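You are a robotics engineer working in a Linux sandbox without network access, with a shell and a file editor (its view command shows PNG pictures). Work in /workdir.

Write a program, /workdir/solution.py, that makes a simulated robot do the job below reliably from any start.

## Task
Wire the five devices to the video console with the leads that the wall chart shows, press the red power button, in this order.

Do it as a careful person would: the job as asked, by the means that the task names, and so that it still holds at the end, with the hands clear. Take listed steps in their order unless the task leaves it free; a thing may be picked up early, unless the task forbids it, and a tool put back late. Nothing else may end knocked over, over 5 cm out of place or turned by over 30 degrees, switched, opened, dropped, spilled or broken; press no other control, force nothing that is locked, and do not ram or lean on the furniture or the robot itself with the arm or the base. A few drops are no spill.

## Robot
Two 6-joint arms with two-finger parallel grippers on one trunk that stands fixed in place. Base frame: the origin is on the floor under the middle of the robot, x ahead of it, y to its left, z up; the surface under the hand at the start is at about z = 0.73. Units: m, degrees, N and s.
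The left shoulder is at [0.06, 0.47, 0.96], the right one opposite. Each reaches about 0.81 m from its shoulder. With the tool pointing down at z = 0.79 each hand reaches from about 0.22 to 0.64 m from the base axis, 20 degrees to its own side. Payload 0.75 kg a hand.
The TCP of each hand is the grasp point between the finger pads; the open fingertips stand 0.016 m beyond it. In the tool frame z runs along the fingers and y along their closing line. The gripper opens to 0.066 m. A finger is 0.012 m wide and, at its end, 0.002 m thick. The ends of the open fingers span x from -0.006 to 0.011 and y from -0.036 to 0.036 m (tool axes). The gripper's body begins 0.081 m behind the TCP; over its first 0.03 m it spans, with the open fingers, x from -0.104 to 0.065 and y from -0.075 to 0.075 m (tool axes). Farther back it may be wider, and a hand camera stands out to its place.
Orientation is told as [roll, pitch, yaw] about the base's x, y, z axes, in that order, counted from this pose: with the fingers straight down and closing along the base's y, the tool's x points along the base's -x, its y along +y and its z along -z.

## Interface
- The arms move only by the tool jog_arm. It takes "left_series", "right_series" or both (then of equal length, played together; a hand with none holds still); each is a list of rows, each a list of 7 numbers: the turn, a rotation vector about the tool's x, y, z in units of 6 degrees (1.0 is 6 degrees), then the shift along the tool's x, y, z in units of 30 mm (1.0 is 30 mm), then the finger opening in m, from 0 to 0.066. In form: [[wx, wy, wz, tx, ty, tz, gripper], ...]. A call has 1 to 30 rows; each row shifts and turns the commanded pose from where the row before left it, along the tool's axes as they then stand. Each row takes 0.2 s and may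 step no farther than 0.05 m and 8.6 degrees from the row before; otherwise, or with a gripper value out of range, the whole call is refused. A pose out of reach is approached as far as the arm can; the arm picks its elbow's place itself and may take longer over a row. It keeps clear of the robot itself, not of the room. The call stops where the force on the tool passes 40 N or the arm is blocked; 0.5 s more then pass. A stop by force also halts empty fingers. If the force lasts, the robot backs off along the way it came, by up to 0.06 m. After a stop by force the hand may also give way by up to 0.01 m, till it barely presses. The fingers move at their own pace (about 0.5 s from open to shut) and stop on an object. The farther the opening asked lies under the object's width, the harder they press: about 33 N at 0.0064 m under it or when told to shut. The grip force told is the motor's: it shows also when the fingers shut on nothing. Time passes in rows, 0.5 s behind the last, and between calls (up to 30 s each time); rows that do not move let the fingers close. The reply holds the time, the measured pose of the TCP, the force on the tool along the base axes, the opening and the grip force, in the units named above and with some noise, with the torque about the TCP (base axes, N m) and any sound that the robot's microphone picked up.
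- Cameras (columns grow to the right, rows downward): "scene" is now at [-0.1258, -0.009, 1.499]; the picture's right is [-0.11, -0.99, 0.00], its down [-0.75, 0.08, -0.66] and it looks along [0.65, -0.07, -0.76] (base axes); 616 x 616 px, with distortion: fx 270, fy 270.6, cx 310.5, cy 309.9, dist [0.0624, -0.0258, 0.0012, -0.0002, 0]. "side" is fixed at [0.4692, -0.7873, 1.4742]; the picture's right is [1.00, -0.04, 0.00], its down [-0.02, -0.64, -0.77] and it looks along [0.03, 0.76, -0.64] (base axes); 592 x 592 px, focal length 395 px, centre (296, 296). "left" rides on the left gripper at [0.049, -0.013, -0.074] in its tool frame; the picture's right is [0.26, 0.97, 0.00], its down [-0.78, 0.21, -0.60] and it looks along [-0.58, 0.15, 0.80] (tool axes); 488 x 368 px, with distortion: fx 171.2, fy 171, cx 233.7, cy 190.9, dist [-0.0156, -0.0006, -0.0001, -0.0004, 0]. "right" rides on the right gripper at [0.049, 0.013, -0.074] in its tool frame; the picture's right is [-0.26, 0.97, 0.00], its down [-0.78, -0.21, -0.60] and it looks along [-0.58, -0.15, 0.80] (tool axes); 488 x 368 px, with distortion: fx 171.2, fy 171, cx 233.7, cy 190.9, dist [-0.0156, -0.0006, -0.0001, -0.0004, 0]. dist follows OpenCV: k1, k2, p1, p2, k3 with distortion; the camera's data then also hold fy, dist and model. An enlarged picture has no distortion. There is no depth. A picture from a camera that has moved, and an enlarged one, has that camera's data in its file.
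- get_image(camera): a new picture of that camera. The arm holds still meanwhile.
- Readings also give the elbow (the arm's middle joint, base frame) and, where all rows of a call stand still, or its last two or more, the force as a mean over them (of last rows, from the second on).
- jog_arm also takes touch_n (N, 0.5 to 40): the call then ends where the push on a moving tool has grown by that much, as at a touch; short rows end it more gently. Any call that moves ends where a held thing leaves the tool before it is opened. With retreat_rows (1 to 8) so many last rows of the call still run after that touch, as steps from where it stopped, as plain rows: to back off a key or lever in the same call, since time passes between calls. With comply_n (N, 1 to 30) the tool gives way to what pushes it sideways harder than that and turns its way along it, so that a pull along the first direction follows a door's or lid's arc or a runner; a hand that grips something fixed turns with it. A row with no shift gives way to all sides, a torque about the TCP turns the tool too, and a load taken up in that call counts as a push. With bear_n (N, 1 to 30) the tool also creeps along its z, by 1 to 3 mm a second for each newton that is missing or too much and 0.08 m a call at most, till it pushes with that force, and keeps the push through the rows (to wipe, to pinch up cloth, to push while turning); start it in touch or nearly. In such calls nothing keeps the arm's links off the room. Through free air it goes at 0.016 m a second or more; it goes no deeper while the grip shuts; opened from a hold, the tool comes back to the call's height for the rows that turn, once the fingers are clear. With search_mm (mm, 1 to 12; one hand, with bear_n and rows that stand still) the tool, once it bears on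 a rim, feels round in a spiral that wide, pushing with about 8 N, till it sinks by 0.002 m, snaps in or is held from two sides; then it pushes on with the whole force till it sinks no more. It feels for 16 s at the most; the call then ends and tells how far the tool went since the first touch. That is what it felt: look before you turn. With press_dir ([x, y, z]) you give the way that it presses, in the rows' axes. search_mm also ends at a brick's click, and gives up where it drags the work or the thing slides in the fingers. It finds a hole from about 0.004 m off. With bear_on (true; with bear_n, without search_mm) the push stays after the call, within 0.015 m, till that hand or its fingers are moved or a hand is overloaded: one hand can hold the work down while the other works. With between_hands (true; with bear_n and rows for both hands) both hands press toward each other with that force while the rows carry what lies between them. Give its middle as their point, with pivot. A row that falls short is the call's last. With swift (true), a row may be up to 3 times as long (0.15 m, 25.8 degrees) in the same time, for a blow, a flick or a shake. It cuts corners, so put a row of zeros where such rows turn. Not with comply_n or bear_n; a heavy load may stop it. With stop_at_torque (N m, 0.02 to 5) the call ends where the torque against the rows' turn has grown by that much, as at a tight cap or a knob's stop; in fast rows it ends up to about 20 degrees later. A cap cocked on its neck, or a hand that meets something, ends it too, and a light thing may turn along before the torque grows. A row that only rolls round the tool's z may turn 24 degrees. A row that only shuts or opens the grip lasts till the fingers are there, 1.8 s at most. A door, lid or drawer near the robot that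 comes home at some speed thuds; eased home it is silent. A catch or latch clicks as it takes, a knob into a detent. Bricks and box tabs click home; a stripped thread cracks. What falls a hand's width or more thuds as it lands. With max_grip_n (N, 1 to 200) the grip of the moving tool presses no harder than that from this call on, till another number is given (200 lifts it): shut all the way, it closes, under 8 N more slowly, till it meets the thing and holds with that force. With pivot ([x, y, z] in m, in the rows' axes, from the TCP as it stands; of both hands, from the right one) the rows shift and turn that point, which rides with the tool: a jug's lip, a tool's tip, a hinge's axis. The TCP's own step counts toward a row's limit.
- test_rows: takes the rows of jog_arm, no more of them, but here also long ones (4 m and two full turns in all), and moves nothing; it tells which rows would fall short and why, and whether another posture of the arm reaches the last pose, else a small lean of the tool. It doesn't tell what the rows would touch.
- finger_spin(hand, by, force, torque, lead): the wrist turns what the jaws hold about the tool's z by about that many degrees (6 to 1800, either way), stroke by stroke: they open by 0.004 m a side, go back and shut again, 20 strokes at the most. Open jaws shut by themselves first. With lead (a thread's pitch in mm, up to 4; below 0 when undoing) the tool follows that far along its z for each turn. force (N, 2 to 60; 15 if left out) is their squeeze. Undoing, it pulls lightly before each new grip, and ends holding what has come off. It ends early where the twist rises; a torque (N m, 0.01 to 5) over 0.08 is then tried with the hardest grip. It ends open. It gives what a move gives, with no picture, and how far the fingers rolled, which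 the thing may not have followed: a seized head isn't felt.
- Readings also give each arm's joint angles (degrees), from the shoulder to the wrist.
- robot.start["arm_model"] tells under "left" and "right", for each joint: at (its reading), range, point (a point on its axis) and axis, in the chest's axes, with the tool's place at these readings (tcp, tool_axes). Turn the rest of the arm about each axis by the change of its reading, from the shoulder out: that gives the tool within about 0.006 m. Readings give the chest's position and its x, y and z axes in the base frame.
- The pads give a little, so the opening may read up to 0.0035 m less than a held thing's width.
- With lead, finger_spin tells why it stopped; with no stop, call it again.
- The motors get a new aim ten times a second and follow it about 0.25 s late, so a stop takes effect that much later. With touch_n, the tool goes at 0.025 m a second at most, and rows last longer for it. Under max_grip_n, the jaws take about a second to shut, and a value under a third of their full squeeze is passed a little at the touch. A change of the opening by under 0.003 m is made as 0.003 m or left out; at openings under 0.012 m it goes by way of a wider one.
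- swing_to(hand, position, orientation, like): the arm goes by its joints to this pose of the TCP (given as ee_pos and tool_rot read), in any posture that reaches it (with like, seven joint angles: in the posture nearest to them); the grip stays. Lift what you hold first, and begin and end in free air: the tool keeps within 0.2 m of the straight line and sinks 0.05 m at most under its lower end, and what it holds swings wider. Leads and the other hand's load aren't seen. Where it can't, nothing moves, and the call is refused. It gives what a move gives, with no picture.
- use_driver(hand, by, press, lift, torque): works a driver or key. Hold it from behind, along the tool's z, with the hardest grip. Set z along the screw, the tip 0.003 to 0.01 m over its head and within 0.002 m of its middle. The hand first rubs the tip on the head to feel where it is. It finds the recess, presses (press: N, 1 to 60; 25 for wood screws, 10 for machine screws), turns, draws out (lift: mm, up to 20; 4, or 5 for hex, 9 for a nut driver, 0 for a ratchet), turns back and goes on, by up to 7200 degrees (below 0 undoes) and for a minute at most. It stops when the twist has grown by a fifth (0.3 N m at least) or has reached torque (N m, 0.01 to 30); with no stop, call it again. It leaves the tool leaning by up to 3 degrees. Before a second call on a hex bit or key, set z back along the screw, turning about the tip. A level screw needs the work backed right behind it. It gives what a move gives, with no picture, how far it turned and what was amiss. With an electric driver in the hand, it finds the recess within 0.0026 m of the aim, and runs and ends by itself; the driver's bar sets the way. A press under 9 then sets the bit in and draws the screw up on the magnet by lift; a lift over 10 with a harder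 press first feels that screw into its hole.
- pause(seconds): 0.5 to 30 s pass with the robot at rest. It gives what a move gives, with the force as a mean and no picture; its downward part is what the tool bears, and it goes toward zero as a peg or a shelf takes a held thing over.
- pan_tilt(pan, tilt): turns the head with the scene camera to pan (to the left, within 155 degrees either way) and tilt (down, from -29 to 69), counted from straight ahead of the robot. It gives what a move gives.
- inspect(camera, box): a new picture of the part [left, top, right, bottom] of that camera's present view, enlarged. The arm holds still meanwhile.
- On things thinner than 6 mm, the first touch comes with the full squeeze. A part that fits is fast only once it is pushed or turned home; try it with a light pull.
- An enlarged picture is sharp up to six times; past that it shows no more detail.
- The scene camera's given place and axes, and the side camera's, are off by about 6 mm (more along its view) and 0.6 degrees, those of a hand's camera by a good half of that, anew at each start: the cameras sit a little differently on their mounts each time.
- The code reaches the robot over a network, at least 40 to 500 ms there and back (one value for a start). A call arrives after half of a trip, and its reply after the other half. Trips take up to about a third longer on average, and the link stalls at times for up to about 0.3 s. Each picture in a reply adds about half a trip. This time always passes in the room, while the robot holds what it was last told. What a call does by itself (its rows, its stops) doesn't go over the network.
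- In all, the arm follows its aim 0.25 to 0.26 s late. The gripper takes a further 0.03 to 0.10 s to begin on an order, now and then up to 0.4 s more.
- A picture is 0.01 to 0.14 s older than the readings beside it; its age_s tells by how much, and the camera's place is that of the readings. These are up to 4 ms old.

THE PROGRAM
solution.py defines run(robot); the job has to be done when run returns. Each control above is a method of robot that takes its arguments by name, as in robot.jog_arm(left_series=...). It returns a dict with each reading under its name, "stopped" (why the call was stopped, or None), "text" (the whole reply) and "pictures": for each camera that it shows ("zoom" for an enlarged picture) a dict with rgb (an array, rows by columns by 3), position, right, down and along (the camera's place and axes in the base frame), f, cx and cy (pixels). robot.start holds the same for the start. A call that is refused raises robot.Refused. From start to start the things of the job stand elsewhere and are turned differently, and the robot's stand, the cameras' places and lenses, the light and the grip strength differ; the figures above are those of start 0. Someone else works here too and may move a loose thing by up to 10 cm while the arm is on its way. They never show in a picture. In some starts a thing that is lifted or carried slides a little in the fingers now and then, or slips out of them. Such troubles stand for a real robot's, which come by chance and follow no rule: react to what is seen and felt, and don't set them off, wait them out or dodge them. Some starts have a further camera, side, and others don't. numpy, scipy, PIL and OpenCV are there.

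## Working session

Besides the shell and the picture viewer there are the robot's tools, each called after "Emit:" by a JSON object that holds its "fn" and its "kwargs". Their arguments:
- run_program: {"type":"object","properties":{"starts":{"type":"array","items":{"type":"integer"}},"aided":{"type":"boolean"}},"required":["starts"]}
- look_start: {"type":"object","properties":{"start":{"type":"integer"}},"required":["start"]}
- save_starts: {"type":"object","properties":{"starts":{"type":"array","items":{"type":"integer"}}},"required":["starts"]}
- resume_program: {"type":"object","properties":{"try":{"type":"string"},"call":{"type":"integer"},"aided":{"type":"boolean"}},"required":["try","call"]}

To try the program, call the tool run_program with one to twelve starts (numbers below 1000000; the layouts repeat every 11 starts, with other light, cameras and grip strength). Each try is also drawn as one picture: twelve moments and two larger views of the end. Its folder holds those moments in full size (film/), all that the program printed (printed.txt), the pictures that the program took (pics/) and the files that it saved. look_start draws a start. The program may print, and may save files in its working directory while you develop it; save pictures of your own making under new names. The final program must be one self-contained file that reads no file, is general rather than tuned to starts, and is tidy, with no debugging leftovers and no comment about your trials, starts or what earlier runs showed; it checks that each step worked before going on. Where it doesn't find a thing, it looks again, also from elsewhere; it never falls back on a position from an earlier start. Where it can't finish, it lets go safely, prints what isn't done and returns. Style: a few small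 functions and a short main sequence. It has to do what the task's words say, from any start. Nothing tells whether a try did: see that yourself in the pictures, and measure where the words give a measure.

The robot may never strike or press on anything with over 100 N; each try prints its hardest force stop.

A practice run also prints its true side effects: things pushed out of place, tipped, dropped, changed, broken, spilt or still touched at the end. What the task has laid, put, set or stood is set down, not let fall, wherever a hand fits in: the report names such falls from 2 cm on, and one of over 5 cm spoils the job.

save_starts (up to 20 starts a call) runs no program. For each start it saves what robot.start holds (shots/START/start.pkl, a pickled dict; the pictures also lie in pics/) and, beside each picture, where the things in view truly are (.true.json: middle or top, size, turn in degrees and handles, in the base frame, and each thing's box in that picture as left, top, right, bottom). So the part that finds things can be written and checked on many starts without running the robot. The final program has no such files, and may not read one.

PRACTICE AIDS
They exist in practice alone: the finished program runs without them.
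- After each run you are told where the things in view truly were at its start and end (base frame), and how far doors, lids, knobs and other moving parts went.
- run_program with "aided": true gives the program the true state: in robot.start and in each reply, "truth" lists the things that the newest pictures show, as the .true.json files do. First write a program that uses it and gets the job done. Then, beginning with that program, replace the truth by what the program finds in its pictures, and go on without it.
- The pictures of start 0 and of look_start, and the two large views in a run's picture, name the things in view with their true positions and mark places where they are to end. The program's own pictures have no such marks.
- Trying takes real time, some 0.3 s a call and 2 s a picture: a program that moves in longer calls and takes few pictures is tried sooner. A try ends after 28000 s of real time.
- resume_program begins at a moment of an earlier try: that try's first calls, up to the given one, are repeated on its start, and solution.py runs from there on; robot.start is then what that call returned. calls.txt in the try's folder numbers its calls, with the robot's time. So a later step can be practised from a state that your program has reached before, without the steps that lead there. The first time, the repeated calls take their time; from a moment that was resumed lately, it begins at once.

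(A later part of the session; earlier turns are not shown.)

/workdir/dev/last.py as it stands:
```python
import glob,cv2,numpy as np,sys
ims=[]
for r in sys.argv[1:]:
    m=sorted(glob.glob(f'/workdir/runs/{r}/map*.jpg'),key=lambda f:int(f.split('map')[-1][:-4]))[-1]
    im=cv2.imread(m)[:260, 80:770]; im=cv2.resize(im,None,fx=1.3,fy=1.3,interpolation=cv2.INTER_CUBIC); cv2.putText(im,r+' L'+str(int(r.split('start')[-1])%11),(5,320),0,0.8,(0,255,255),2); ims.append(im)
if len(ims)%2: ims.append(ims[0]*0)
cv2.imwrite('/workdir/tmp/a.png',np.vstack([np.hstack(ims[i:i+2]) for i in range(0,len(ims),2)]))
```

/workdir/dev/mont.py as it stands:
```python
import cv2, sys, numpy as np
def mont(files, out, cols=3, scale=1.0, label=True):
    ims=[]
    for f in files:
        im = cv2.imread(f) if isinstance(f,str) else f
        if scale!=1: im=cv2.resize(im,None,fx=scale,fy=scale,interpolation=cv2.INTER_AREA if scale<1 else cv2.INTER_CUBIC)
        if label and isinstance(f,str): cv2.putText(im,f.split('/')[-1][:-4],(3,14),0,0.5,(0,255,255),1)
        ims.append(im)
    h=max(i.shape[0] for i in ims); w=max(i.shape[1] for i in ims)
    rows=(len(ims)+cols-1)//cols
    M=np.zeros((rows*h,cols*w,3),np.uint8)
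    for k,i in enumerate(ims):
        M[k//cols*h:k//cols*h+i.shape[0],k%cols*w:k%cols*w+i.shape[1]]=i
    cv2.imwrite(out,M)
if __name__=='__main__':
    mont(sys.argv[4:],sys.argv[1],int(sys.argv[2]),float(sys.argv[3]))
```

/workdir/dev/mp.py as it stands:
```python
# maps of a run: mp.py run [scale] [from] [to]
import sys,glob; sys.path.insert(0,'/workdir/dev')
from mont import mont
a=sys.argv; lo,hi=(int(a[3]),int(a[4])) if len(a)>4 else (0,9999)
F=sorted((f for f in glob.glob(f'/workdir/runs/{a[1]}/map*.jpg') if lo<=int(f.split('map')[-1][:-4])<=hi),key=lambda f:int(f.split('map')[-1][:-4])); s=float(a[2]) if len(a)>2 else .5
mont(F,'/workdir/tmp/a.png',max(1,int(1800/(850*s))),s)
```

```bash
cd /workdir && python3 dev/sm.py 023 | cut -c1-170; python3 dev/last.py 023_start78 023_start70 023_start46 023_start30; cp tmp/a.png tmp/b.png; python3 dev/mp.py 023_start78 0.7 0 320
```

```text
## 023_start30
 28 wd r (-109,-191,30) b16 t17 relay s93 w15.0 ->[-90,-198,12]
 48 wd r (-88,-198,14) b16 t30 s98 w14.7 s75 |15N:7 SNAP|20N:10
 78 bc r (-52,-313,-23) b16 t30 relay s100 w18.7 ->[-90,-188,12]
 98 bd r (-89,-373,-18) b16 t30 s100 w18.7 s82 |15N:2 s84 |15N:8 SNAP|20N:11
140 yd r (-33,16,4) b16 t30 relay s98 w10.6 ->[-90,92,36]
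160 rc l (-31,195,-0) b16 t30 relay s100 w19.1 ->[-75,114,-36]
180 yc r (-29,-56,2) b16 t30 relay s99 w10.6 ->[-90,6,0]
200 rd l (-30,267,-0) b16 t30 s100 w18.9 s95 |24N:6 SNAP|24N:9
233 yd l (-91,89,25) b16 t30 s99 w10.6 s77 |15N:6 SNAP|20N:9
263 wc r (-117,-121,42) b16 t17 relay s89 w15.0 ->[-90,-122,24]
283 wc r (-88,-116,39) b16 t26 s95 w14.7 s57 |15N:5 SNAP|20N:9
313 yc l (-81,-4,-30) b16 t30 relay s99 w10.6 ->[-90,71,-24]
333 gd r (-105,-30,-4) b16 t30 s94 w10.3 s98 |15N:11 SNAP|20N:15
363 gc r (-100,52,38) b16 t30 s98 w10.6 s94 |20N:12 SNAP|24N:16
394 bc r (-76,-177,12) b16 t30 s91 w18.7 s82 |20N:6 SNAP|24N:10
425 yc l (-90,71,-30) b16 t30 s100 w10.3 s74 |20N:7 SNAP|24N:11
456 rc l (-67,115,-6) b16 t30 s100 w18.7 s80 |20N:5 SNAP|24N:10
487 !depths r0.0 r-0.2 y-0.0 y-1.1 g1.1 g1.2 b1.0 b1.2 w-0.9 w-0.7
487 !sure? key light s96 depth-0.5 w10.8|20N:10 s100 depth0.3
515 !depths r0.0 r-0.2 y-0.1 y-0.3 g1.1 g1.2 b1.1 b1.1 w-0.9 w-0.7
516 button w0.0 CLICK 0N:2.1 lamp 103 !The five devices are wired and the console is on.
   errands 17 snaps 10 pressed
## 023_start46
 28 wd r (-44,-107,10) b16 t30 relay s100 w15.0 ->[-90,-198,-24]
 48 wc r (-76,-33,15) b16 t30 relay s100 w15.0 ->[-90,-112,0]
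 68 gd r (-84,86,32) b16 t30 relay way0.03 s89 w10.7 ->[-90,-39,0]
 88 rc r (-33,-11,15) b37 t30 relay s92 w5.5 ->[-90,43,0]
108 yd l (-56,5,6) b16 t30 s100 w10.5 s81 |15N:6 SNAP|20N:10
138 wd r (-86,-199,-17) b16 t30 s99 w15.0 s75 |10N:5 SNAP|15N:9
167 yc l (-68,-81,-44) b16 t30 relay s98 w10.5 ->[-90,216,24]
187 wc r (-83,-102,39) b16 t30 s98 w15.0 s64 |15N:5 SNAP|20N:9
217 gd r (-85,-15,4) b16 t30 s99 w10.5 s85 |15N:11 SNAP|20N:16
247 gc r (-139,119,56) b16 t30 s99 w10.5 s87 |15N:11 SNAP|20N:16
277 rc l (-94,51,24) b16 t30 s100 w19.0 s92 |20N:6 SNAP|24N:10
308 rd l (-84,166,2) b16 t30 s100 w18.7 s95 |15N:6 SNAP|20N:10
338 yc l (-72,207,14) b16 t30 s99 w10.7 s76 |10N:6 SNAP|15N:11
367 bc r (-153,-230,33) b16 t17 relay s94 w19.0 ->[-90,8,36]
387 bd r (-98,-322,-38) b16 t30 s100 w19.0 s89 |20N:6 SNAP|24N:10
418 bc r (-89,14,68) b16 t30 s100[-1 2 0 1 11 -5] w18.7 s91 |15N:5 SNAP|20N:10
448 !depths r-0.3 r-0.2 y-0.4 y-0.5 g1.1 g1.2 b1.2 b0.5 w-2.2 w-1.4
448 !sure? video drive s97[-2 -0 0 -0 2 -10] depth-1.8 w14.7|20N:11 s100 depth0.8
476 !depths r-0.3 r-0.2 y-0.3 y-0.5 g1.1 g1.2 b1.2 b0.5 w-0.6 w-1.4
476 !sure? console DRIVE s93 depth-1.0 w15.0|20N:9 s99 depth-0.3
504 !depths r-0.3 r-0.2 y-0.3 y-0.5 g1.0 g1.3 b1.2 b0.6 w-0.6 w-0.4
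505 button w0.0 0N:1.6 CLICK 4N:2.5 lamp 101 !The five devices are wired and the console is on.
   errands 16 snaps 10 pressed
## 023_start70
 28 yc r (-36,-53,16) b16 t30 relay s99 w10.6 ->[-75,-27,12]
 48 rc l (-70,203,31) b16 t30 relay s100 w18.9 ->[-105,37,-12]
 68 rd l (-101,270,38) b16 t30 relay s100 w18.7 ->[-90,102,0]
 88 wc r (-72,-140,-2) b16 t30 s99 w14.9 s66 |15N:6 SNAP|20N:9
118 bc r (-61,-299,4) b16 t30 relay s80 w18.9 ->[-90,-167,24]
138 wd r (-75,-212,-2) b16 t30 s99 w14.9 !stopped in row 7 (right hand): the held thing left the tool; the comma !the right arm was stopped in row 7 (right hand): the hel
155 wd r (-66,-242,-22) b13 t30 s99 w14.8 s79 |15N:7 SNAP|20N:10
185 gd l (-84,62,-17) b16 t30 relay s99 w10.3 ->[-90,-79,-12]
205 gd r (-90,-82,-17) b16 t30 s97 w10.6 s95 |15N:12 SNAP|20N:16
235 gc l (-61,149,34) b16 t30 relay s81 w10.6 ->[-75,-74,-12]
255 bd r (-53,-373,-10) b16 t30 s81 w18.7 s84 |15N:6 SNAP|20N:11
285 rd l (-85,87,-26) b16 t30 s100 w19.1 s73 |15N:7 SNAP|20N:11
315 rc l (-105,33,-26) b16 t30 s100 w19.1 s95 |15N:5 SNAP|20N:10
345 yd l (-60,13,14) b16 t30 s100 w10.4 s78 |20N:7 SNAP|24N:11
376 yc l (-79,-25,-50) b16 t30 s97 w10.4 s72 |24N:9 SNAP|24N:11
408 gc r (-73,-67,-2) b16 t30 s97 w10.6 s90 |15N:11 SNAP|20N:15
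438 bc r (-97,-171,26) b16 t26 s100 w18.7 s84 |15N:2 s76 |15N:6 SNAP|20N:10
480 !depths r-0.2 r0.1 y-0.1 y-0.5 g1.2 g1.4 b1.3 b1.2 w-0.7 w-0.8
481 button w0.0 0N:1.7 CLICK 4N:2.5 lamp 100 !The five devices are wired and the console is on.
   errands 17 snaps 10 pressed
## 023_start78
 28 rc l (-86,169,33) b16 t30 relay s97 w18.9 ->[-120,12,-24]
 48 rd l (-127,229,34) b16 t30 relay s100 w18.9 ->[-75,72,-12]
 68 yd l (-87,-7,23) b16 t30 s93 w10.8 s79 |15N:6 SNAP|20N:10
 98 yc l (-67,-73,-46) b16 t30 relay s99 w10.5 ->[-90,216,24]
118 wc r (-87,-155,20) b16 t30 s99[-4 2 2 0 -0 1] w15.1 s52 |15N:6 SNAP|20N:10
148 bc r (-74,-296,4) b16 t30 relay s100 w18.9 ->[-90,-175,24]
168 wd r (-59,-227,-4) b16 t30 s99[-4 1 1 -0 -0 1] w14.9 s66 |15N:5 SNAP|20N:10
198 gd l (-87,37,-28) b16 t30 relay s95 w10.5 ->[-90,-69,-36]
218 gc l (-42,102,-10) b16 t30 relay s96 w10.8 ->[-75,-23,-24]
238 gd r (-88,-66,-33) b16 t30 s90 w10.8 s77 |15N:12 SNAP|20N:16
268 bd r (-73,-371,-10) b16 t30 s100 w19.2 s87 |15N:6 SNAP|20N:11
298 rd l (-74,72,-16) b16 t30 s84 w18.9 s91 |15N:6 SNAP|20N:10
328 rc l (-114,14,-31) b16 t30 relay s82 w18.9 ->[-90,-72,-36]
348 rc l (-90,-73,-39) b16 t30 s99 w18.9 s91 |15N:6 SNAP|20N:10
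378 yc l (-63,196,4) b16 t30 s99 w10.5 s72 |15N:6 SNAP|20N:11
408 gc r (-64,-9,15) b16 t30 s99 w10.8 s77 |15N:10 SNAP|20N:15
438 bc r (-96,-178,22) b16 t30 s100 w18.9 s82 |15N:6 SNAP|20N:10
468 !depths r0.0 r-0.1 y-0.6 y-0.1 g1.1 g1.2 b1.2 b1.0 w-0.8 w-0.8
469 button w0.0 CLICK 0N:2.0 lamp 101 !The five devices are wired and the console is on.
   errands 17 snaps 10 pressed
```

View /workdir/tmp/a.png

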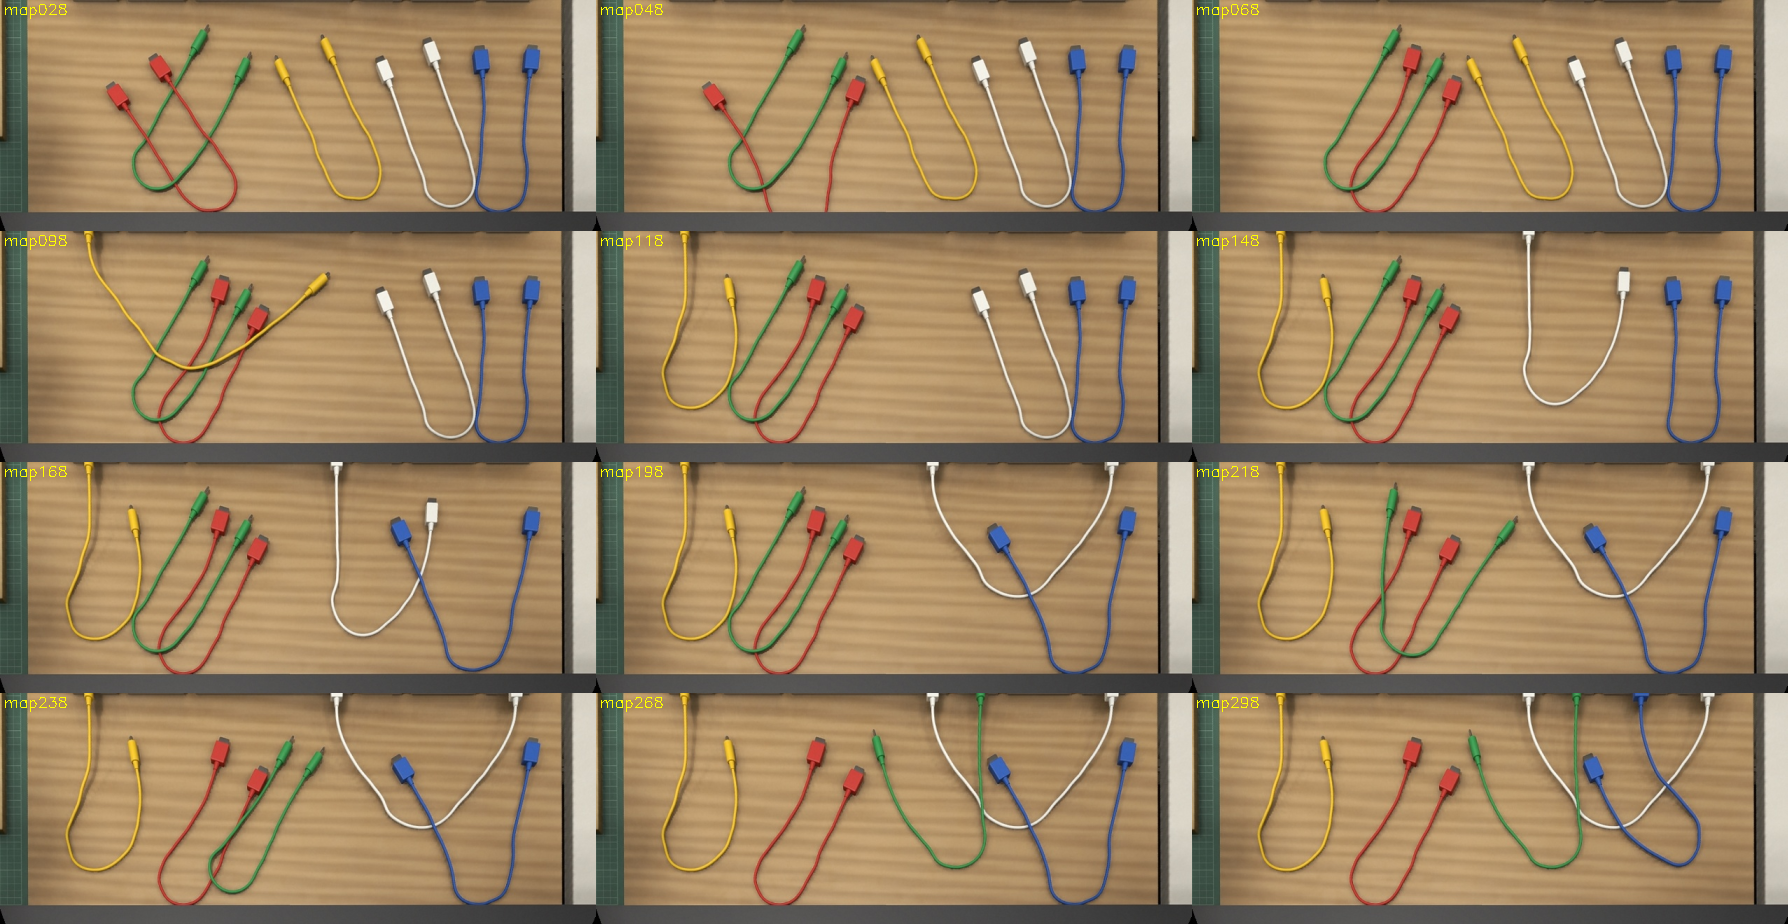

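```bash
cd /workdir && wc -l src/*.py && cat src/a_geometry.py src/b_fit.py
```

```text
   98 src/a_geometry.py
  184 src/b_fit.py
  199 src/c_things.py
  215 src/d_arm.py
  169 src/d_plan.py
  567 src/e_job.py
 1432 total
"""Wire five devices to the video console as the wall chart shows, then press the power button.

Places are given in the row frame. Its origin is on the desk under the middle of the console's
front, x runs into the sockets, y to the left and z up. A plug's frame sits on the front of its
body, with x along its nose.
"""
from collections import Counter, namedtuple
from contextlib import contextmanager, suppress
from itertools import combinations, islice, permutations

import cv2
import numpy as np
from scipy.linalg import block_diag
from scipy.sparse import diags
from scipy.sparse.csgraph import dijkstra
from scipy.spatial.distance import cdist
from scipy.spatial.transform import Rotation

Kind = namedtuple("Kind", "flat width height rounding nose hole")
BARREL = Kind(False, 0.012, 0.012, 0.0010, 0.010, (0.0065, 0.0065))
JACK = Kind(False, 0.012, 0.012, 0.0006, 0.014, (0.0045, 0.0045))
HDMI = Kind(True, 0.020, 0.011, 0.0015, 0.009, (0.01525, 0.0057))
USB = Kind(True, 0.016, 0.010, 0.0017, 0.009, (0.0133, 0.0057))
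BODY, SLEEVE = 0.028, 0.010

Socket = namedtuple("Socket", "name y kind")
DEVICES = [Socket("key light", 0.255, BARREL), Socket("studio camera", 0.168, HDMI),
           Socket("desk microphone", -0.1544, JACK), Socket("preview screen", -0.2434, HDMI),
           Socket("video drive", -0.3357, USB)]
PORTS = [Socket("console CAM", 0.088, HDMI), Socket("console LIGHT", 0.044, BARREL),
         Socket("console SCREEN", 0.0, HDMI), Socket("console MIC", -0.044, JACK),
         Socket("console DRIVE", -0.088, USB)]
CASES = [(0.2855, 0.2235), (0.209, 0.127), (0.1125, -0.1125), (-0.125, -0.185), (-0.1975, -0.2895),
         (-0.3055, -0.3675)]
SOCKET_Z, CASE_TOP, CASE_DEPTH, BUTTON_TOP = 0.028, 0.0522, 0.109, 0.061
COLOURS = ("red", "yellow", "green", "blue", "white")


class Trouble(Exception):
    """A step did not work."""


# ---------------------------------------------------------------- geometry

def pose(rotation, position):
    T = np.eye(4)
    T[:3, :3], T[:3, 3] = rotation, position
    return T


def shift(x=0.0, y=0.0, z=0.0):
    return pose(np.eye(3), (x, y, z))


def turn(axes, degrees):
    return pose(Rotation.from_euler(axes, degrees, degrees=True).as_matrix(), 0)


def twist(six):
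    """The pose of a shift and a rotation vector."""
    return pose(cv2.Rodrigues(np.array(six[3:], float))[0], six[:3])


def untwist(T):
    return np.r_[T[:3, 3], Rotation.from_matrix(T[:3, :3]).as_rotvec()]


def inv(T):
    return pose(T[:3, :3].T, -T[:3, :3].T @ T[:3, 3])


def apply(T, points):
    return np.asarray(points) @ T[:3, :3].T + T[:3, 3]


def adjoint(T):
    """Turns a small twist in the frame T into the same motion in the frame that T is given in."""
    R = T[:3, :3]
    return np.block([[R, np.cross(T[:3, 3], R.T).T], [np.zeros((3, 3)), R]])


def spread(metres, degrees):
    """The covariance of a twist."""
    return np.diag(np.r_[np.ones(3) * metres, np.ones(3) * np.radians(degrees)] ** 2)


def unit(v):
    return v / np.maximum(np.linalg.norm(v, axis=-1, keepdims=True), 1e-12)


def heading(T):
    return np.degrees(np.arctan2(T[1, 0], T[0, 0]))


def grid(*axes):
    return np.stack(np.meshgrid(*axes, indexing="ij"), -1).reshape(-1, len(axes))


# ---------------------------------------------------------------- fitting models to pictures

def sample(image, uv):
    at = uv.reshape(-1, uv.shape[-2], 2).astype(np.float32)
    values = cv2.remap(image, at[..., 0], at[..., 1], cv2.INTER_LINEAR, borderMode=cv2.BORDER_REPLICATE)
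    return values.reshape(uv.shape[:-1] + image.shape[2:])


class View:
    """A picture with its lens and the camera pose that came with it."""

    def __init__(self, picture, gains=1.0):
        self.rgb = (picture["rgb"] * np.asarray(gains)).astype(np.float32)
        self.size = np.array(self.rgb.shape[1::-1])
        self.focal = np.array([picture["f"], picture.get("fy", picture["f"])])
        self.centre = np.array([picture["cx"], picture["cy"]]) - 0.5
        self.dist = picture.get("dist", np.zeros(5))
        axes = np.array([picture["right"], picture["down"], picture["along"]]).T
        self.pose = pose(Rotation.from_matrix(axes).as_matrix(), picture["position"])
        self.hidden = np.zeros(self.rgb.shape[:2], np.uint8)

    def pixels(self, T, points):
        """Where points of the frame T (given in the camera's frame) lie in the picture."""
        p = apply(T, points)
        x, y = np.moveaxis(p[..., :2] / np.maximum(p[..., 2:], 1e-3), -1, 0)
        k1, k2, p1, p2, k3 = self.dist
        r = np.minimum(x * x + y * y, 4)
        bent = [x * k + 2 * p1 * x * y + p2 * (r + 2 * x * x), y * k + p1 * (r + 2 * y * y) + 2 * p2 * x * y]
        return np.stack(bent, -1) * self.focal + self.centre

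    def shows(self, uv):
        return (uv > 3).all(-1) & (uv < self.size - 4).all(-1) & (sample(self.hidden, uv) == 0)

    def hide(self, T, points, margin=0.0004):
        """Marks what lies behind the hull of these points as not to be used."""
        points = (points[:, None] + margin * np.r_[np.eye(3), -np.eye(3)]).reshape(-1, 3)
        uv = np.clip(self.pixels(T, points), -8000, 8000)
        cv2.fillConvexPoly(self.hidden, cv2.convexHull(uv.round().astype(np.int32)), 1)

    def tones(self):
        """Two planes that rise by about 1 at a clear edge: lightness, and the brown of the desk."""
        light = self.rgb.mean(2) + 20
        return np.dstack([4 * np.log(light), 4.8 * (self.rgb[..., 0] - self.rgb[..., 2]) / light])


def edge_line(start, end, rising, plane, step):
    """Edge samples: point, tangent, the way in which the plane's value rises, the plane's number."""
    start, end = np.array(start, float), np.array(end, float)
    n = max(2, int(np.linalg.norm(end - start) / step))
    points = start + np.outer((np.arange(n) + 0.5) / n, end - start)
    return np.c_[points, np.tile(np.r_[unit(end - start), rising, plane], (n, 1))]


def project_edges(view, T, edges):
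    uv = view.pixels(T, edges[:, :3])
    along, rising = (view.pixels(T, edges[:, :3] + 1e-4 * edges[:, k:k + 3]) - uv for k in (3, 6))
    along = unit(along)
    across = np.c_[-along[:, 1], along[:, 0]]
    return uv, along, across * np.sign((across * rising).sum(1))[:, None]


def find_edges(view, T, edges, planes, reach):
    """Seeks each edge across its line. Gives its pixel, its normal, its weight and whether it is in view.

    A single plane only picks the edge; the picture's own colours then place it.
    """
    uv, along, across = project_edges(view, T, edges)
    rows, steps = np.arange(len(edges)), np.arange(-reach - 3, reach + 3.1, 0.5)
    path = uv[:, None] + steps[:, None] * across[:, None]
    band = [path + k * along[:, None] for k in (-1, 0, 1)]
    level = sum(sample(planes, b) for b in band) / 3
    if planes.ndim == 2:
        shade = sum(sample(view.rgb, b) for b in band)
    else:
        level = level[rows, :, edges[:, 9].astype(int)]
        shade = level[..., None]
    clear, steps = view.shows(path), steps[3:-3]
    rise = (level[:, 6:] - level[:, :-6]) * (clear[:, 6:] & clear[:, :-6])
    best = (rise * (1 - 0.4 * (steps / reach) ** 2)).argmax(1)
    change = shade[:, 5:-1] - shade[:, 1:-5]
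    change = (change * unit(change[rows, best])[:, None]).sum(2) * (abs(steps - steps[best, None]) <= 3)
    peak = np.clip(change - 0.5 * change.max(1, keepdims=True), 1e-9, None)
    seen = clear[:, len(steps) // 2] & clear[:, len(steps) // 2 + 6]
    weight = np.clip(3 * rise[rows, best] - 0.6, 0, 1) * seen * (abs(steps[best]) < reach)
    return uv + (peak @ steps / peak.sum(1))[:, None] * across, across, weight, seen


def contrast(view, T, edges, plane, width):
    """How well these edges lie on rises of the plane."""
    uv, _, across = project_edges(view, T, edges)
    return np.clip(sample(plane, uv + width * across) - sample(plane, uv - width * across), -1, 1) @ view.shows(uv)


Fit = namedtuple("Fit", "pose covariance share")


def fit_edges(view, planes, edges_at, prior, covariance, reaches, start=None):
    """Moves a model onto its edges in the picture; share tells how many of them were met."""
    T, stiffness = prior if start is None else start, np.linalg.inv(covariance)
    for reach in reaches:
        edges = edges_at(T)
        target, across, weight, seen = find_edges(view, T, edges, planes, reach)
        points, scale = edges[:, :3], max(reach / 4, 0.6)
        for _ in range(3):
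            uv = view.pixels(T, points)
            miss = ((target - uv) * across).sum(1)
            slope = np.array([((view.pixels(T @ twist(d), points) - uv) * across).sum(1)
                              for d in np.eye(6) * 1e-6]) * 1e6
            pull = slope * 0.25 * weight / (scale + miss ** 2 / scale) ** 2
            total = pull @ slope.T + stiffness
            T = T @ twist(np.linalg.solve(total, pull @ miss - stiffness @ untwist(inv(prior) @ T)))
    return Fit(T, np.linalg.inv(total), ((weight > 0.3) & (abs(miss) < 1.2)).sum() / max(seen.sum(), 12))


# ---------------------------------------------------------------- the row of devices

def case_edges():
    edges = [edge_line((CASE_DEPTH, 0.108, CASE_TOP), (CASE_DEPTH, -0.108, CASE_TOP), (1, 0, 1), 1, 0.003)]
    for left, right in CASES:
        for z, rising, plane in ((SOCKET_Z - 0.0251, -1, 1), (SOCKET_Z + 0.0221, 1, 0)):
            edges.append(edge_line((0, left - 0.004, z), (0, right + 0.004, z), (0, 0, rising), plane, 0.003))
    return np.vstack(edges)


def hole_edges(socket):
    w, h = np.array(socket.kind.hole) / 2
    if socket.kind.flat:
        corners = np.array([(0, w, h), (0, -w, h), (0, -w, -h), (0, w, -h)])
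    else:
        corners = np.array([(0, w * np.cos(a), h * np.sin(a)) for a in np.arange(12) * np.pi / 6]) * 1.02
    edges = np.vstack([edge_line(0.9 * a + 0.1 * b, 0.1 * a + 0.9 * b, unit(a + b), 0, 0.0014)
                       for a, b in zip(corners, np.roll(corners, 1, 0))])
    return edges + np.r_[0, socket.y, SOCKET_Z, np.zeros(7)]


def guess_row(view, prior, covariance, rng):
    """Improves a rough guess at the row's pose: the cases are grey and the desk round them is brown."""
    brown = cv2.GaussianBlur(np.clip(view.tones()[..., 1] - 1.5, -0.7, 0.7), (0, 0), 2)
    y = np.linspace(-0.36, 0.28, 40)
    grey = np.r_[grid([0], y, [0.008, 0.03]), grid([0.02], y, [CASE_TOP]), grid([0.1], y[16:32], [CASE_TOP])]
    desk = np.r_[grid([-0.008, -0.025], y, [0]), grid([0.12], y[16:32], [CASE_TOP]),
                 grid(np.linspace(0, 0.06, 10), [-0.382, 0.3], [0.025])]
    points, sign = np.r_[grey, desk], np.r_[-np.ones(len(grey)), np.ones(len(desk))]

    def agreement(T):
        uv = view.pixels(T, points)
        return sample(brown, uv) @ (sign * view.shows(uv))

    T = prior
    for scale in (1.2, 0.8, 0.5, 0.25, 0.1):
        guesses = rng.multivariate_normal(np.zeros(6), covariance * scale ** 2, 600)
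        T = max([T] + [T @ twist(d) for d in guesses], key=agreement)
    return T


def fit_row(view, prior, covariance, sockets, start=None):
    """Fits the long edges of the cases, slides along them onto the open sockets, and fits both."""
    planes, cases, eye = view.tones(), case_edges(), inv(prior)[:3, 3]
    cases = cases[abs(cases[:, 1] - eye[1]) < max(0.25, 1.3 * np.hypot(eye[0], eye[2]))]
    holes = np.vstack([hole_edges(s) for s in sockets] + [cases[:1]])
    T = fit_edges(view, planes, lambda _: cases, prior, covariance, (9, 6, 4), start).pose
    light = cv2.GaussianBlur(planes[..., 0], (0, 0), 0.7)
    side = 3 * covariance[1, 1] ** 0.5
    slides = grid([0], sorted(np.arange(-side, side, 0.0007), key=abs), [0, -0.001, 0.001])
    T = max((T @ shift(*d) for d in slides), key=lambda T: contrast(view, T, holes, light, 1.5))
    return fit_edges(view, planes, lambda _: np.r_[cases, holes], prior, covariance, (4, 3, 2.5, 2.5), T)


def search_row(view, prior, covariance):
    """Fits the bare row from one guess after another, since one case looks much like the next."""
    fits, rng = [], np.random.default_rng(0)
    while len(fits) < 3 and all(fit.share < 0.8 for fit in fits):
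        fits.append(fit_row(view, prior, covariance, DEVICES + PORTS, guess_row(view, prior, covariance, rng)))
    return max(fits, key=lambda fit: fit.share)


def white_balance(view, T):
    """Gains that make the top of the cases a light grey."""
    tops = np.concatenate([np.arange(right + 0.01, left - 0.01, 0.004) for left, right in CASES])
    uv = view.pixels(T, grid([0.024, 0.032], tops, [CASE_TOP]))
    return 160 / np.median(sample(view.rgb, uv)[view.shows(uv)], 0)
```

```bash
cd /workdir && cat src/c_things.py
```

```text
# ---------------------------------------------------------------- leads, chart and fingers

def likeness(rgb, colour):
    """0 on the desk, 1 on a lead of this colour."""
    red, green, blue = np.moveaxis(np.log(cv2.GaussianBlur(rgb, (0, 0), 0.6) + 12), -1, 0)
    a, b = red - green, green - blue
    tests = {"red": [(a - 0.25) / 0.6],
             "yellow": [(b - 0.4) / 0.6, (a + 0.2) / 0.3],
             "green": [(0.1 - a) / 0.65, b / 0.4],
             "blue": [(0.05 - b) / 0.5, (0.1 - a) / 0.4],
             "white": [1.3 - np.hypot(a, b - 0.04) / 0.22, (np.minimum(red, blue) - 4.62) / 0.4]}
    return np.clip(np.min(tests[colour], 0), 0, 1)


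class DeskMap:
    """A level plane from above, a millimetre to the pixel."""

    def __init__(self, views, T, low, high, height):
        x, y = (np.arange(a, b, 0.001) for a, b in zip(low, high))
        self.low, self.rgb = np.array(low), np.zeros((len(x), len(y), 3), np.float32)
        for view in views:
            uv = view.pixels(T, grid(x, y, [height]).reshape(len(x), len(y), 3))
            self.rgb = np.where(view.shows(uv)[..., None], sample(view.rgb, uv), self.rgb)
        self.layers = {colour: likeness(self.rgb, colour) for colour in COLOURS}

    def at(self, layer, points):
        return sample(layer, (points[..., 1::-1] - self.low[::-1]) * 1000)

    def clutter(self, T, points, but=None):
        """How much of these points of the frame T is taken up by leads."""
        layers = [layer for colour, layer in self.layers.items() if colour != but]
        spots = apply(T, np.c_[points, np.zeros(len(points))])
        return np.clip(2.5 * np.max([self.at(layer, spots) for layer in layers], 0) - 0.75, 0, 1).mean()

    def course(self, colour, ends):
        """A cord's way from one end round its bend to the other: x, y and how much of the cord shows there."""
        layer, width = self.layers[colour], self.rgb.shape[1]
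        shown, covered = cv2.GaussianBlur(layer, (0, 0), 1.5), np.max(list(self.layers.values()), 0) > 0.3
        off = cv2.distanceTransform((shown < 0.3).astype(np.uint8), cv2.DIST_L2, 3)
        off[:50] *= self.rgb[:50, :, 0] > self.rgb[:50, :, 2] + 10
        toll = (2 - shown + off * np.where(covered, 2, 10)).ravel()
        steps = diags([1.0] * 4, [1, -1, width, -width], (toll.size, toll.size)) @ diags(toll)
        bend = np.argmax(shown - 2 * cv2.GaussianBlur(layer, (0, 0), 10) > 0.25)
        before = dijkstra(steps, indices=bend, return_predecessors=True)[1]
        legs = [[np.ravel_multi_index(((end - self.low) * 1000).astype(int), layer.shape, "clip")] for end in ends]
        for leg in legs:
            while leg[-1] != bend:
                leg.append(before[leg[-1]])
        way = np.r_[legs[0], legs[1][::-1]][::3]
        return np.c_[self.low + np.c_[way // width, way % width] / 1000, shown.flat[way]]

    def plugs(self, colour, kind):
        """The poses of the plugs of this colour, the clearest first. Each is then left out, lest it mask the next."""
        layer, half, near = self.layers[colour].copy(), kind.width / 2, np.linspace(-1, 1, 9)
        along = np.linspace(-0.012, 0.012, 7)
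        patches = [grid(along, [half - 0.0012, half - 0.002]), grid(along, [0.0012 - half, 0.002 - half]),
                   grid(np.linspace(-0.017, -0.032, 14), [0]), grid(along, [-half - 0.003, half + 0.003]),
                   grid(along / 3, [-0.0065, 0.0065]) - (0.023, 0), grid(along / 3, [-0.003, 0.003]) + (0.023, 0)]

        def scores(places):
            spin, middle = np.exp(1j * np.radians(places[:, 2:])), places[:, :1] + 1j * places[:, 1:2]
            spots = [middle + spin * (points @ [1, 1j]) for points in patches]
            means = (self.at(layer, np.dstack([s.real, s.imag])).mean(1) for s in spots)
            left, right, cord, beside, behind, ahead = means
            return 0.7 * np.minimum(left, right) + 0.3 * cord - 0.6 * beside - 0.3 * behind - 0.2 * ahead

        def best_near(place):
            for metres, angles in ((0.008, np.arange(-180, 180, 8)), (0.002, near * 6)):
                places = place + grid(near * metres, near * metres, angles)
                place = places[scores(places).argmax()]
            return scores(place[None])[0] * (place[0] < -0.012), *place

        while True:
            blobs = cv2.GaussianBlur(layer, (0, 0), 4) - 0.6 * cv2.GaussianBlur(layer, (0, 0), 20)
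            peaks = np.argwhere((blobs == cv2.dilate(blobs, np.ones((13, 13)))) & (blobs > 0.42))
            peaks = peaks[np.argsort(-blobs[tuple(peaks.T)])][:40]
            score, x, y, angle = max([best_near(np.r_[self.low + peak / 1000, 0]) for peak in peaks] + [(0,) * 4])
            if score < 0.25:
                return
            plug = shift(x, y, kind.height / 2) @ turn("z", angle) @ shift(BODY / 2)
            yield plug
            corners = apply(plug, grid((0.001, -BODY - SLEEVE), (-half - 0.001, half + 0.001), [0]))[:, :2]
            cv2.fillConvexPoly(layer, cv2.convexHull(((corners - self.low) * 1000).round().astype(int)[:, ::-1]), 0)

    def cord(self, colour, start):
        """Poses on the cord of this colour, in their order from the given place and with x along it toward there."""
        points = np.r_[[start], self.low + np.argwhere(self.layers[colour][::3, ::3] > 0.5) * 0.003]
        hops, spots = cdist(points, points) * 1000, []
        way = dijkstra(hops ** 3 * (hops < 70), indices=0)
        for k in np.argsort(way)[:np.isfinite(way).sum()]:
            near = hops[k] < 10
            if 5 < near.sum() < 18:
                offsets = points[near] - points[near].mean(0)
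                along = np.linalg.svd(offsets)[2][0]
                dx, dy = along * np.sign(-way[near] @ offsets @ along)
                spots.append(shift(*points[near].mean(0)) @ turn("z", np.degrees(np.arctan2(dy, dx))))
        return spots


def middle_of(plug):
    return apply(plug, (-BODY / 2, 0, 0))[:2]


def turned_part(profile):
    angles = np.arange(48) * np.pi / 24
    return np.array([(x, r * np.cos(a), r * np.sin(a)) for x, r in profile for a in angles])


def plug_parts(kind):
    """Points on the body and on the sleeve of a plug, each of them convex."""
    r, arc = kind.rounding, np.radians(np.arange(0, 91, 15))
    if kind.flat:
        a, b = grid(arc, arc).T
        corner = r * np.c_[np.sin(a), np.cos(a) * np.cos(b), np.cos(a) * np.sin(b)] - r
        corner += np.array([BODY, kind.width, kind.height]) / 2
        body = np.vstack([corner * signs for signs in grid(*[(-1, 1)] * 3)]) - (BODY / 2, 0, 0)
    else:
        body = turned_part([(x + way * r * (np.sin(a) - 1), kind.width / 2 + r * (np.cos(a) - 1))
                            for x, way in ((-BODY, -1), (0, 1)) for a in arc])
    return body, turned_part([(-BODY, 0.004), (-BODY - SLEEVE, 0.00275)])


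def plug_edges(view, T, parts):
    """The outline of a plug's body and sleeve, as seen in this view."""
    pixels = [view.pixels(T, part).astype(np.float32) for part in parts]
    hulls = [cv2.convexHull(uv, returnPoints=False)[:, 0] for uv in pixels]
    cable = cv2.convexHull(view.pixels(T, turned_part([(-BODY - SLEEVE, 0.002), (-0.05, 0.003)])).astype(np.float32))
    covers, edges = [uv[hull] for uv, hull in zip(pixels, hulls)] + [cable], []
    for k in (0, 1):
        ring = np.r_[hulls[k], hulls[k][0]]
        run = np.r_[0, np.cumsum(np.linalg.norm(np.diff(pixels[k][ring], axis=0), axis=1))]
        stops = np.arange(0, run[-1], max(3, run[-1] / 150))
        points = np.array([np.interp(stops, run, column) for column in parts[k][ring].T]).T
        along = unit(np.diff(parts[k][ring], axis=0))[np.searchsorted(run, stops, "right") - 1]
        free = [all(cv2.pointPolygonTest(c, tuple(uv), True) < -2 for c in covers[:k] + covers[k + 1:])
                for uv in view.pixels(T, points).tolist()]
        edges.append(np.c_[points, along, unit(parts[k].mean(0) - points), 0 * stops][free])
    return np.vstack(edges)


def fit_plug(view, colour, kind, prior, covariance):
    """Seeks a plug's outline within three standard deviations of the prior, then fits it."""
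    parts, plane = plug_parts(kind), likeness(view.rgb, colour)
    if colour == "white":
        plane = cv2.GaussianBlur(np.log(view.rgb + 12), (0, 0), 0.6) @ np.float32([-2.6, 0, 4])
    T, rng = prior, np.random.default_rng(0)
    for scale, blur in ((1.2, 5), (0.4, 3), (0.15, 2)):
        edges, soft = plug_edges(view, T, parts), cv2.GaussianBlur(plane, (0, 0), blur)
        guesses = rng.multivariate_normal(np.zeros(6), covariance * scale ** 2, 500)
        T = max([T] + [T @ twist(d) for d in guesses], key=lambda T: contrast(view, T, edges, soft, blur))
    return fit_edges(view, plane, lambda T: plug_edges(view, T, parts), prior, covariance, (8, 6, 4, 3, 3), T)


def read_chart(view, T):
    """Follows the coloured lines from the device boxes down to the console bar. Gives each colour's two sockets."""
    z, y = np.arange(0.5, 0.06, -0.001), np.arange(0.35, -0.4, -0.001)
    wall = sample(view.rgb, view.pixels(T, grid([0.35], y, z).reshape(len(y), len(z), 3))).transpose(1, 0, 2).copy()
    dark = (wall.max(2) < 0.6 * np.median(wall.max(2))).astype(np.uint8)
    left, bar, width, _ = cv2.boundingRect(cv2.morphologyEx(dark[:350], cv2.MORPH_OPEN, np.ones((3, 301))))
    ends = {}
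    for colour in COLOURS[:4]:
        lines = likeness(wall, colour)[max(bar - width // 3, 0):bar, left:left + width] > 0.4
        rows = np.nonzero(lines.sum(1) > 1)[0]
        if len(rows) > 20:
            ends[colour] = [int(5 * np.median(np.nonzero(lines[part])[1]) / width) for part in (rows[:8], rows[-8:])]
    spare = [set(range(5)) - set(taken) for taken in zip(*ends.values())]
    if len(ends) < 4 or any(len(s) != 1 for s in spare):
        raise Trouble("the wall chart could not be read")
    ends["white"] = [s.pop() for s in spare]
    wiring = {colour: sorted([DEVICES[a], PORTS[b]], key=lambda s: s.y) for colour, (a, b) in ends.items()}
    if any(right.kind != left.kind for right, left in wiring.values()):
        raise Trouble("the wall chart does not agree with the sockets")
    return wiring


FINGER = [np.array([(0.006, 0, 0.016), (-0.001, 0, 0.016), (0.006, 0.002, 0.016), (-0.028, 0.0078, -0.058),
                    (0.019, 0.006, -0.045), (0.019, 0.028, -0.045), (-0.028, 0.03, -0.058)]),
          np.array([(0.0255, 0.009, -0.046), (0.0255, 0.029, -0.046), (0.021, 0.04, -0.07), (-0.028, 0.0078, -0.058),
                    (-0.028, 0.008, -0.085), (-0.028, 0.04, -0.085), (0.021, 0.009, -0.07)])]
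FINGER_LINES = [((0.006, -0.0002, 0.016), (-0.0012, -0.0002, 0.016), (0, -1, 0)),
                ((-0.0012, -0.0002, 0.016), (-0.0146, 0.0037, -0.02), (0, -1, 0)),
                ((0.0075, 0.0035, 0.0177), (0.0145, 0.0166, -0.015), (1, 0, 1))]


def fit_fingers(view, prior, opening):
    """Finds the tool in a hand camera's frame by the outline of its open fingers."""
    edges = []
    for side in ((1, -1, 1), (1, 1, 1)):
        for start, end, rising in FINGER_LINES:
            start, end = (np.array([start, end]) + (0, opening / 2, 0)) * side
            edges.append(edge_line(0.87 * start + 0.13 * end, 0.1 * start + 0.9 * end, np.multiply(rising, side), 0, 0.001))
    edges, planes = np.vstack(edges), view.tones()
    light, steps = cv2.GaussianBlur(planes[..., 0], (0, 0), 1) / 3, np.arange(-0.012, 0.0121, 0.001)
    start = max((shift(*d) @ prior for d in grid(steps, steps, [-0.004, 0, 0.004])),
                key=lambda T: contrast(view, T, edges, light, 2.5))
    eye = adjoint(inv(prior))
    return fit_edges(view, planes, lambda _: edges, prior, eye @ spread(0.004, 0.4) @ eye.T, (6, 5, 4, 3, 3), start)
```

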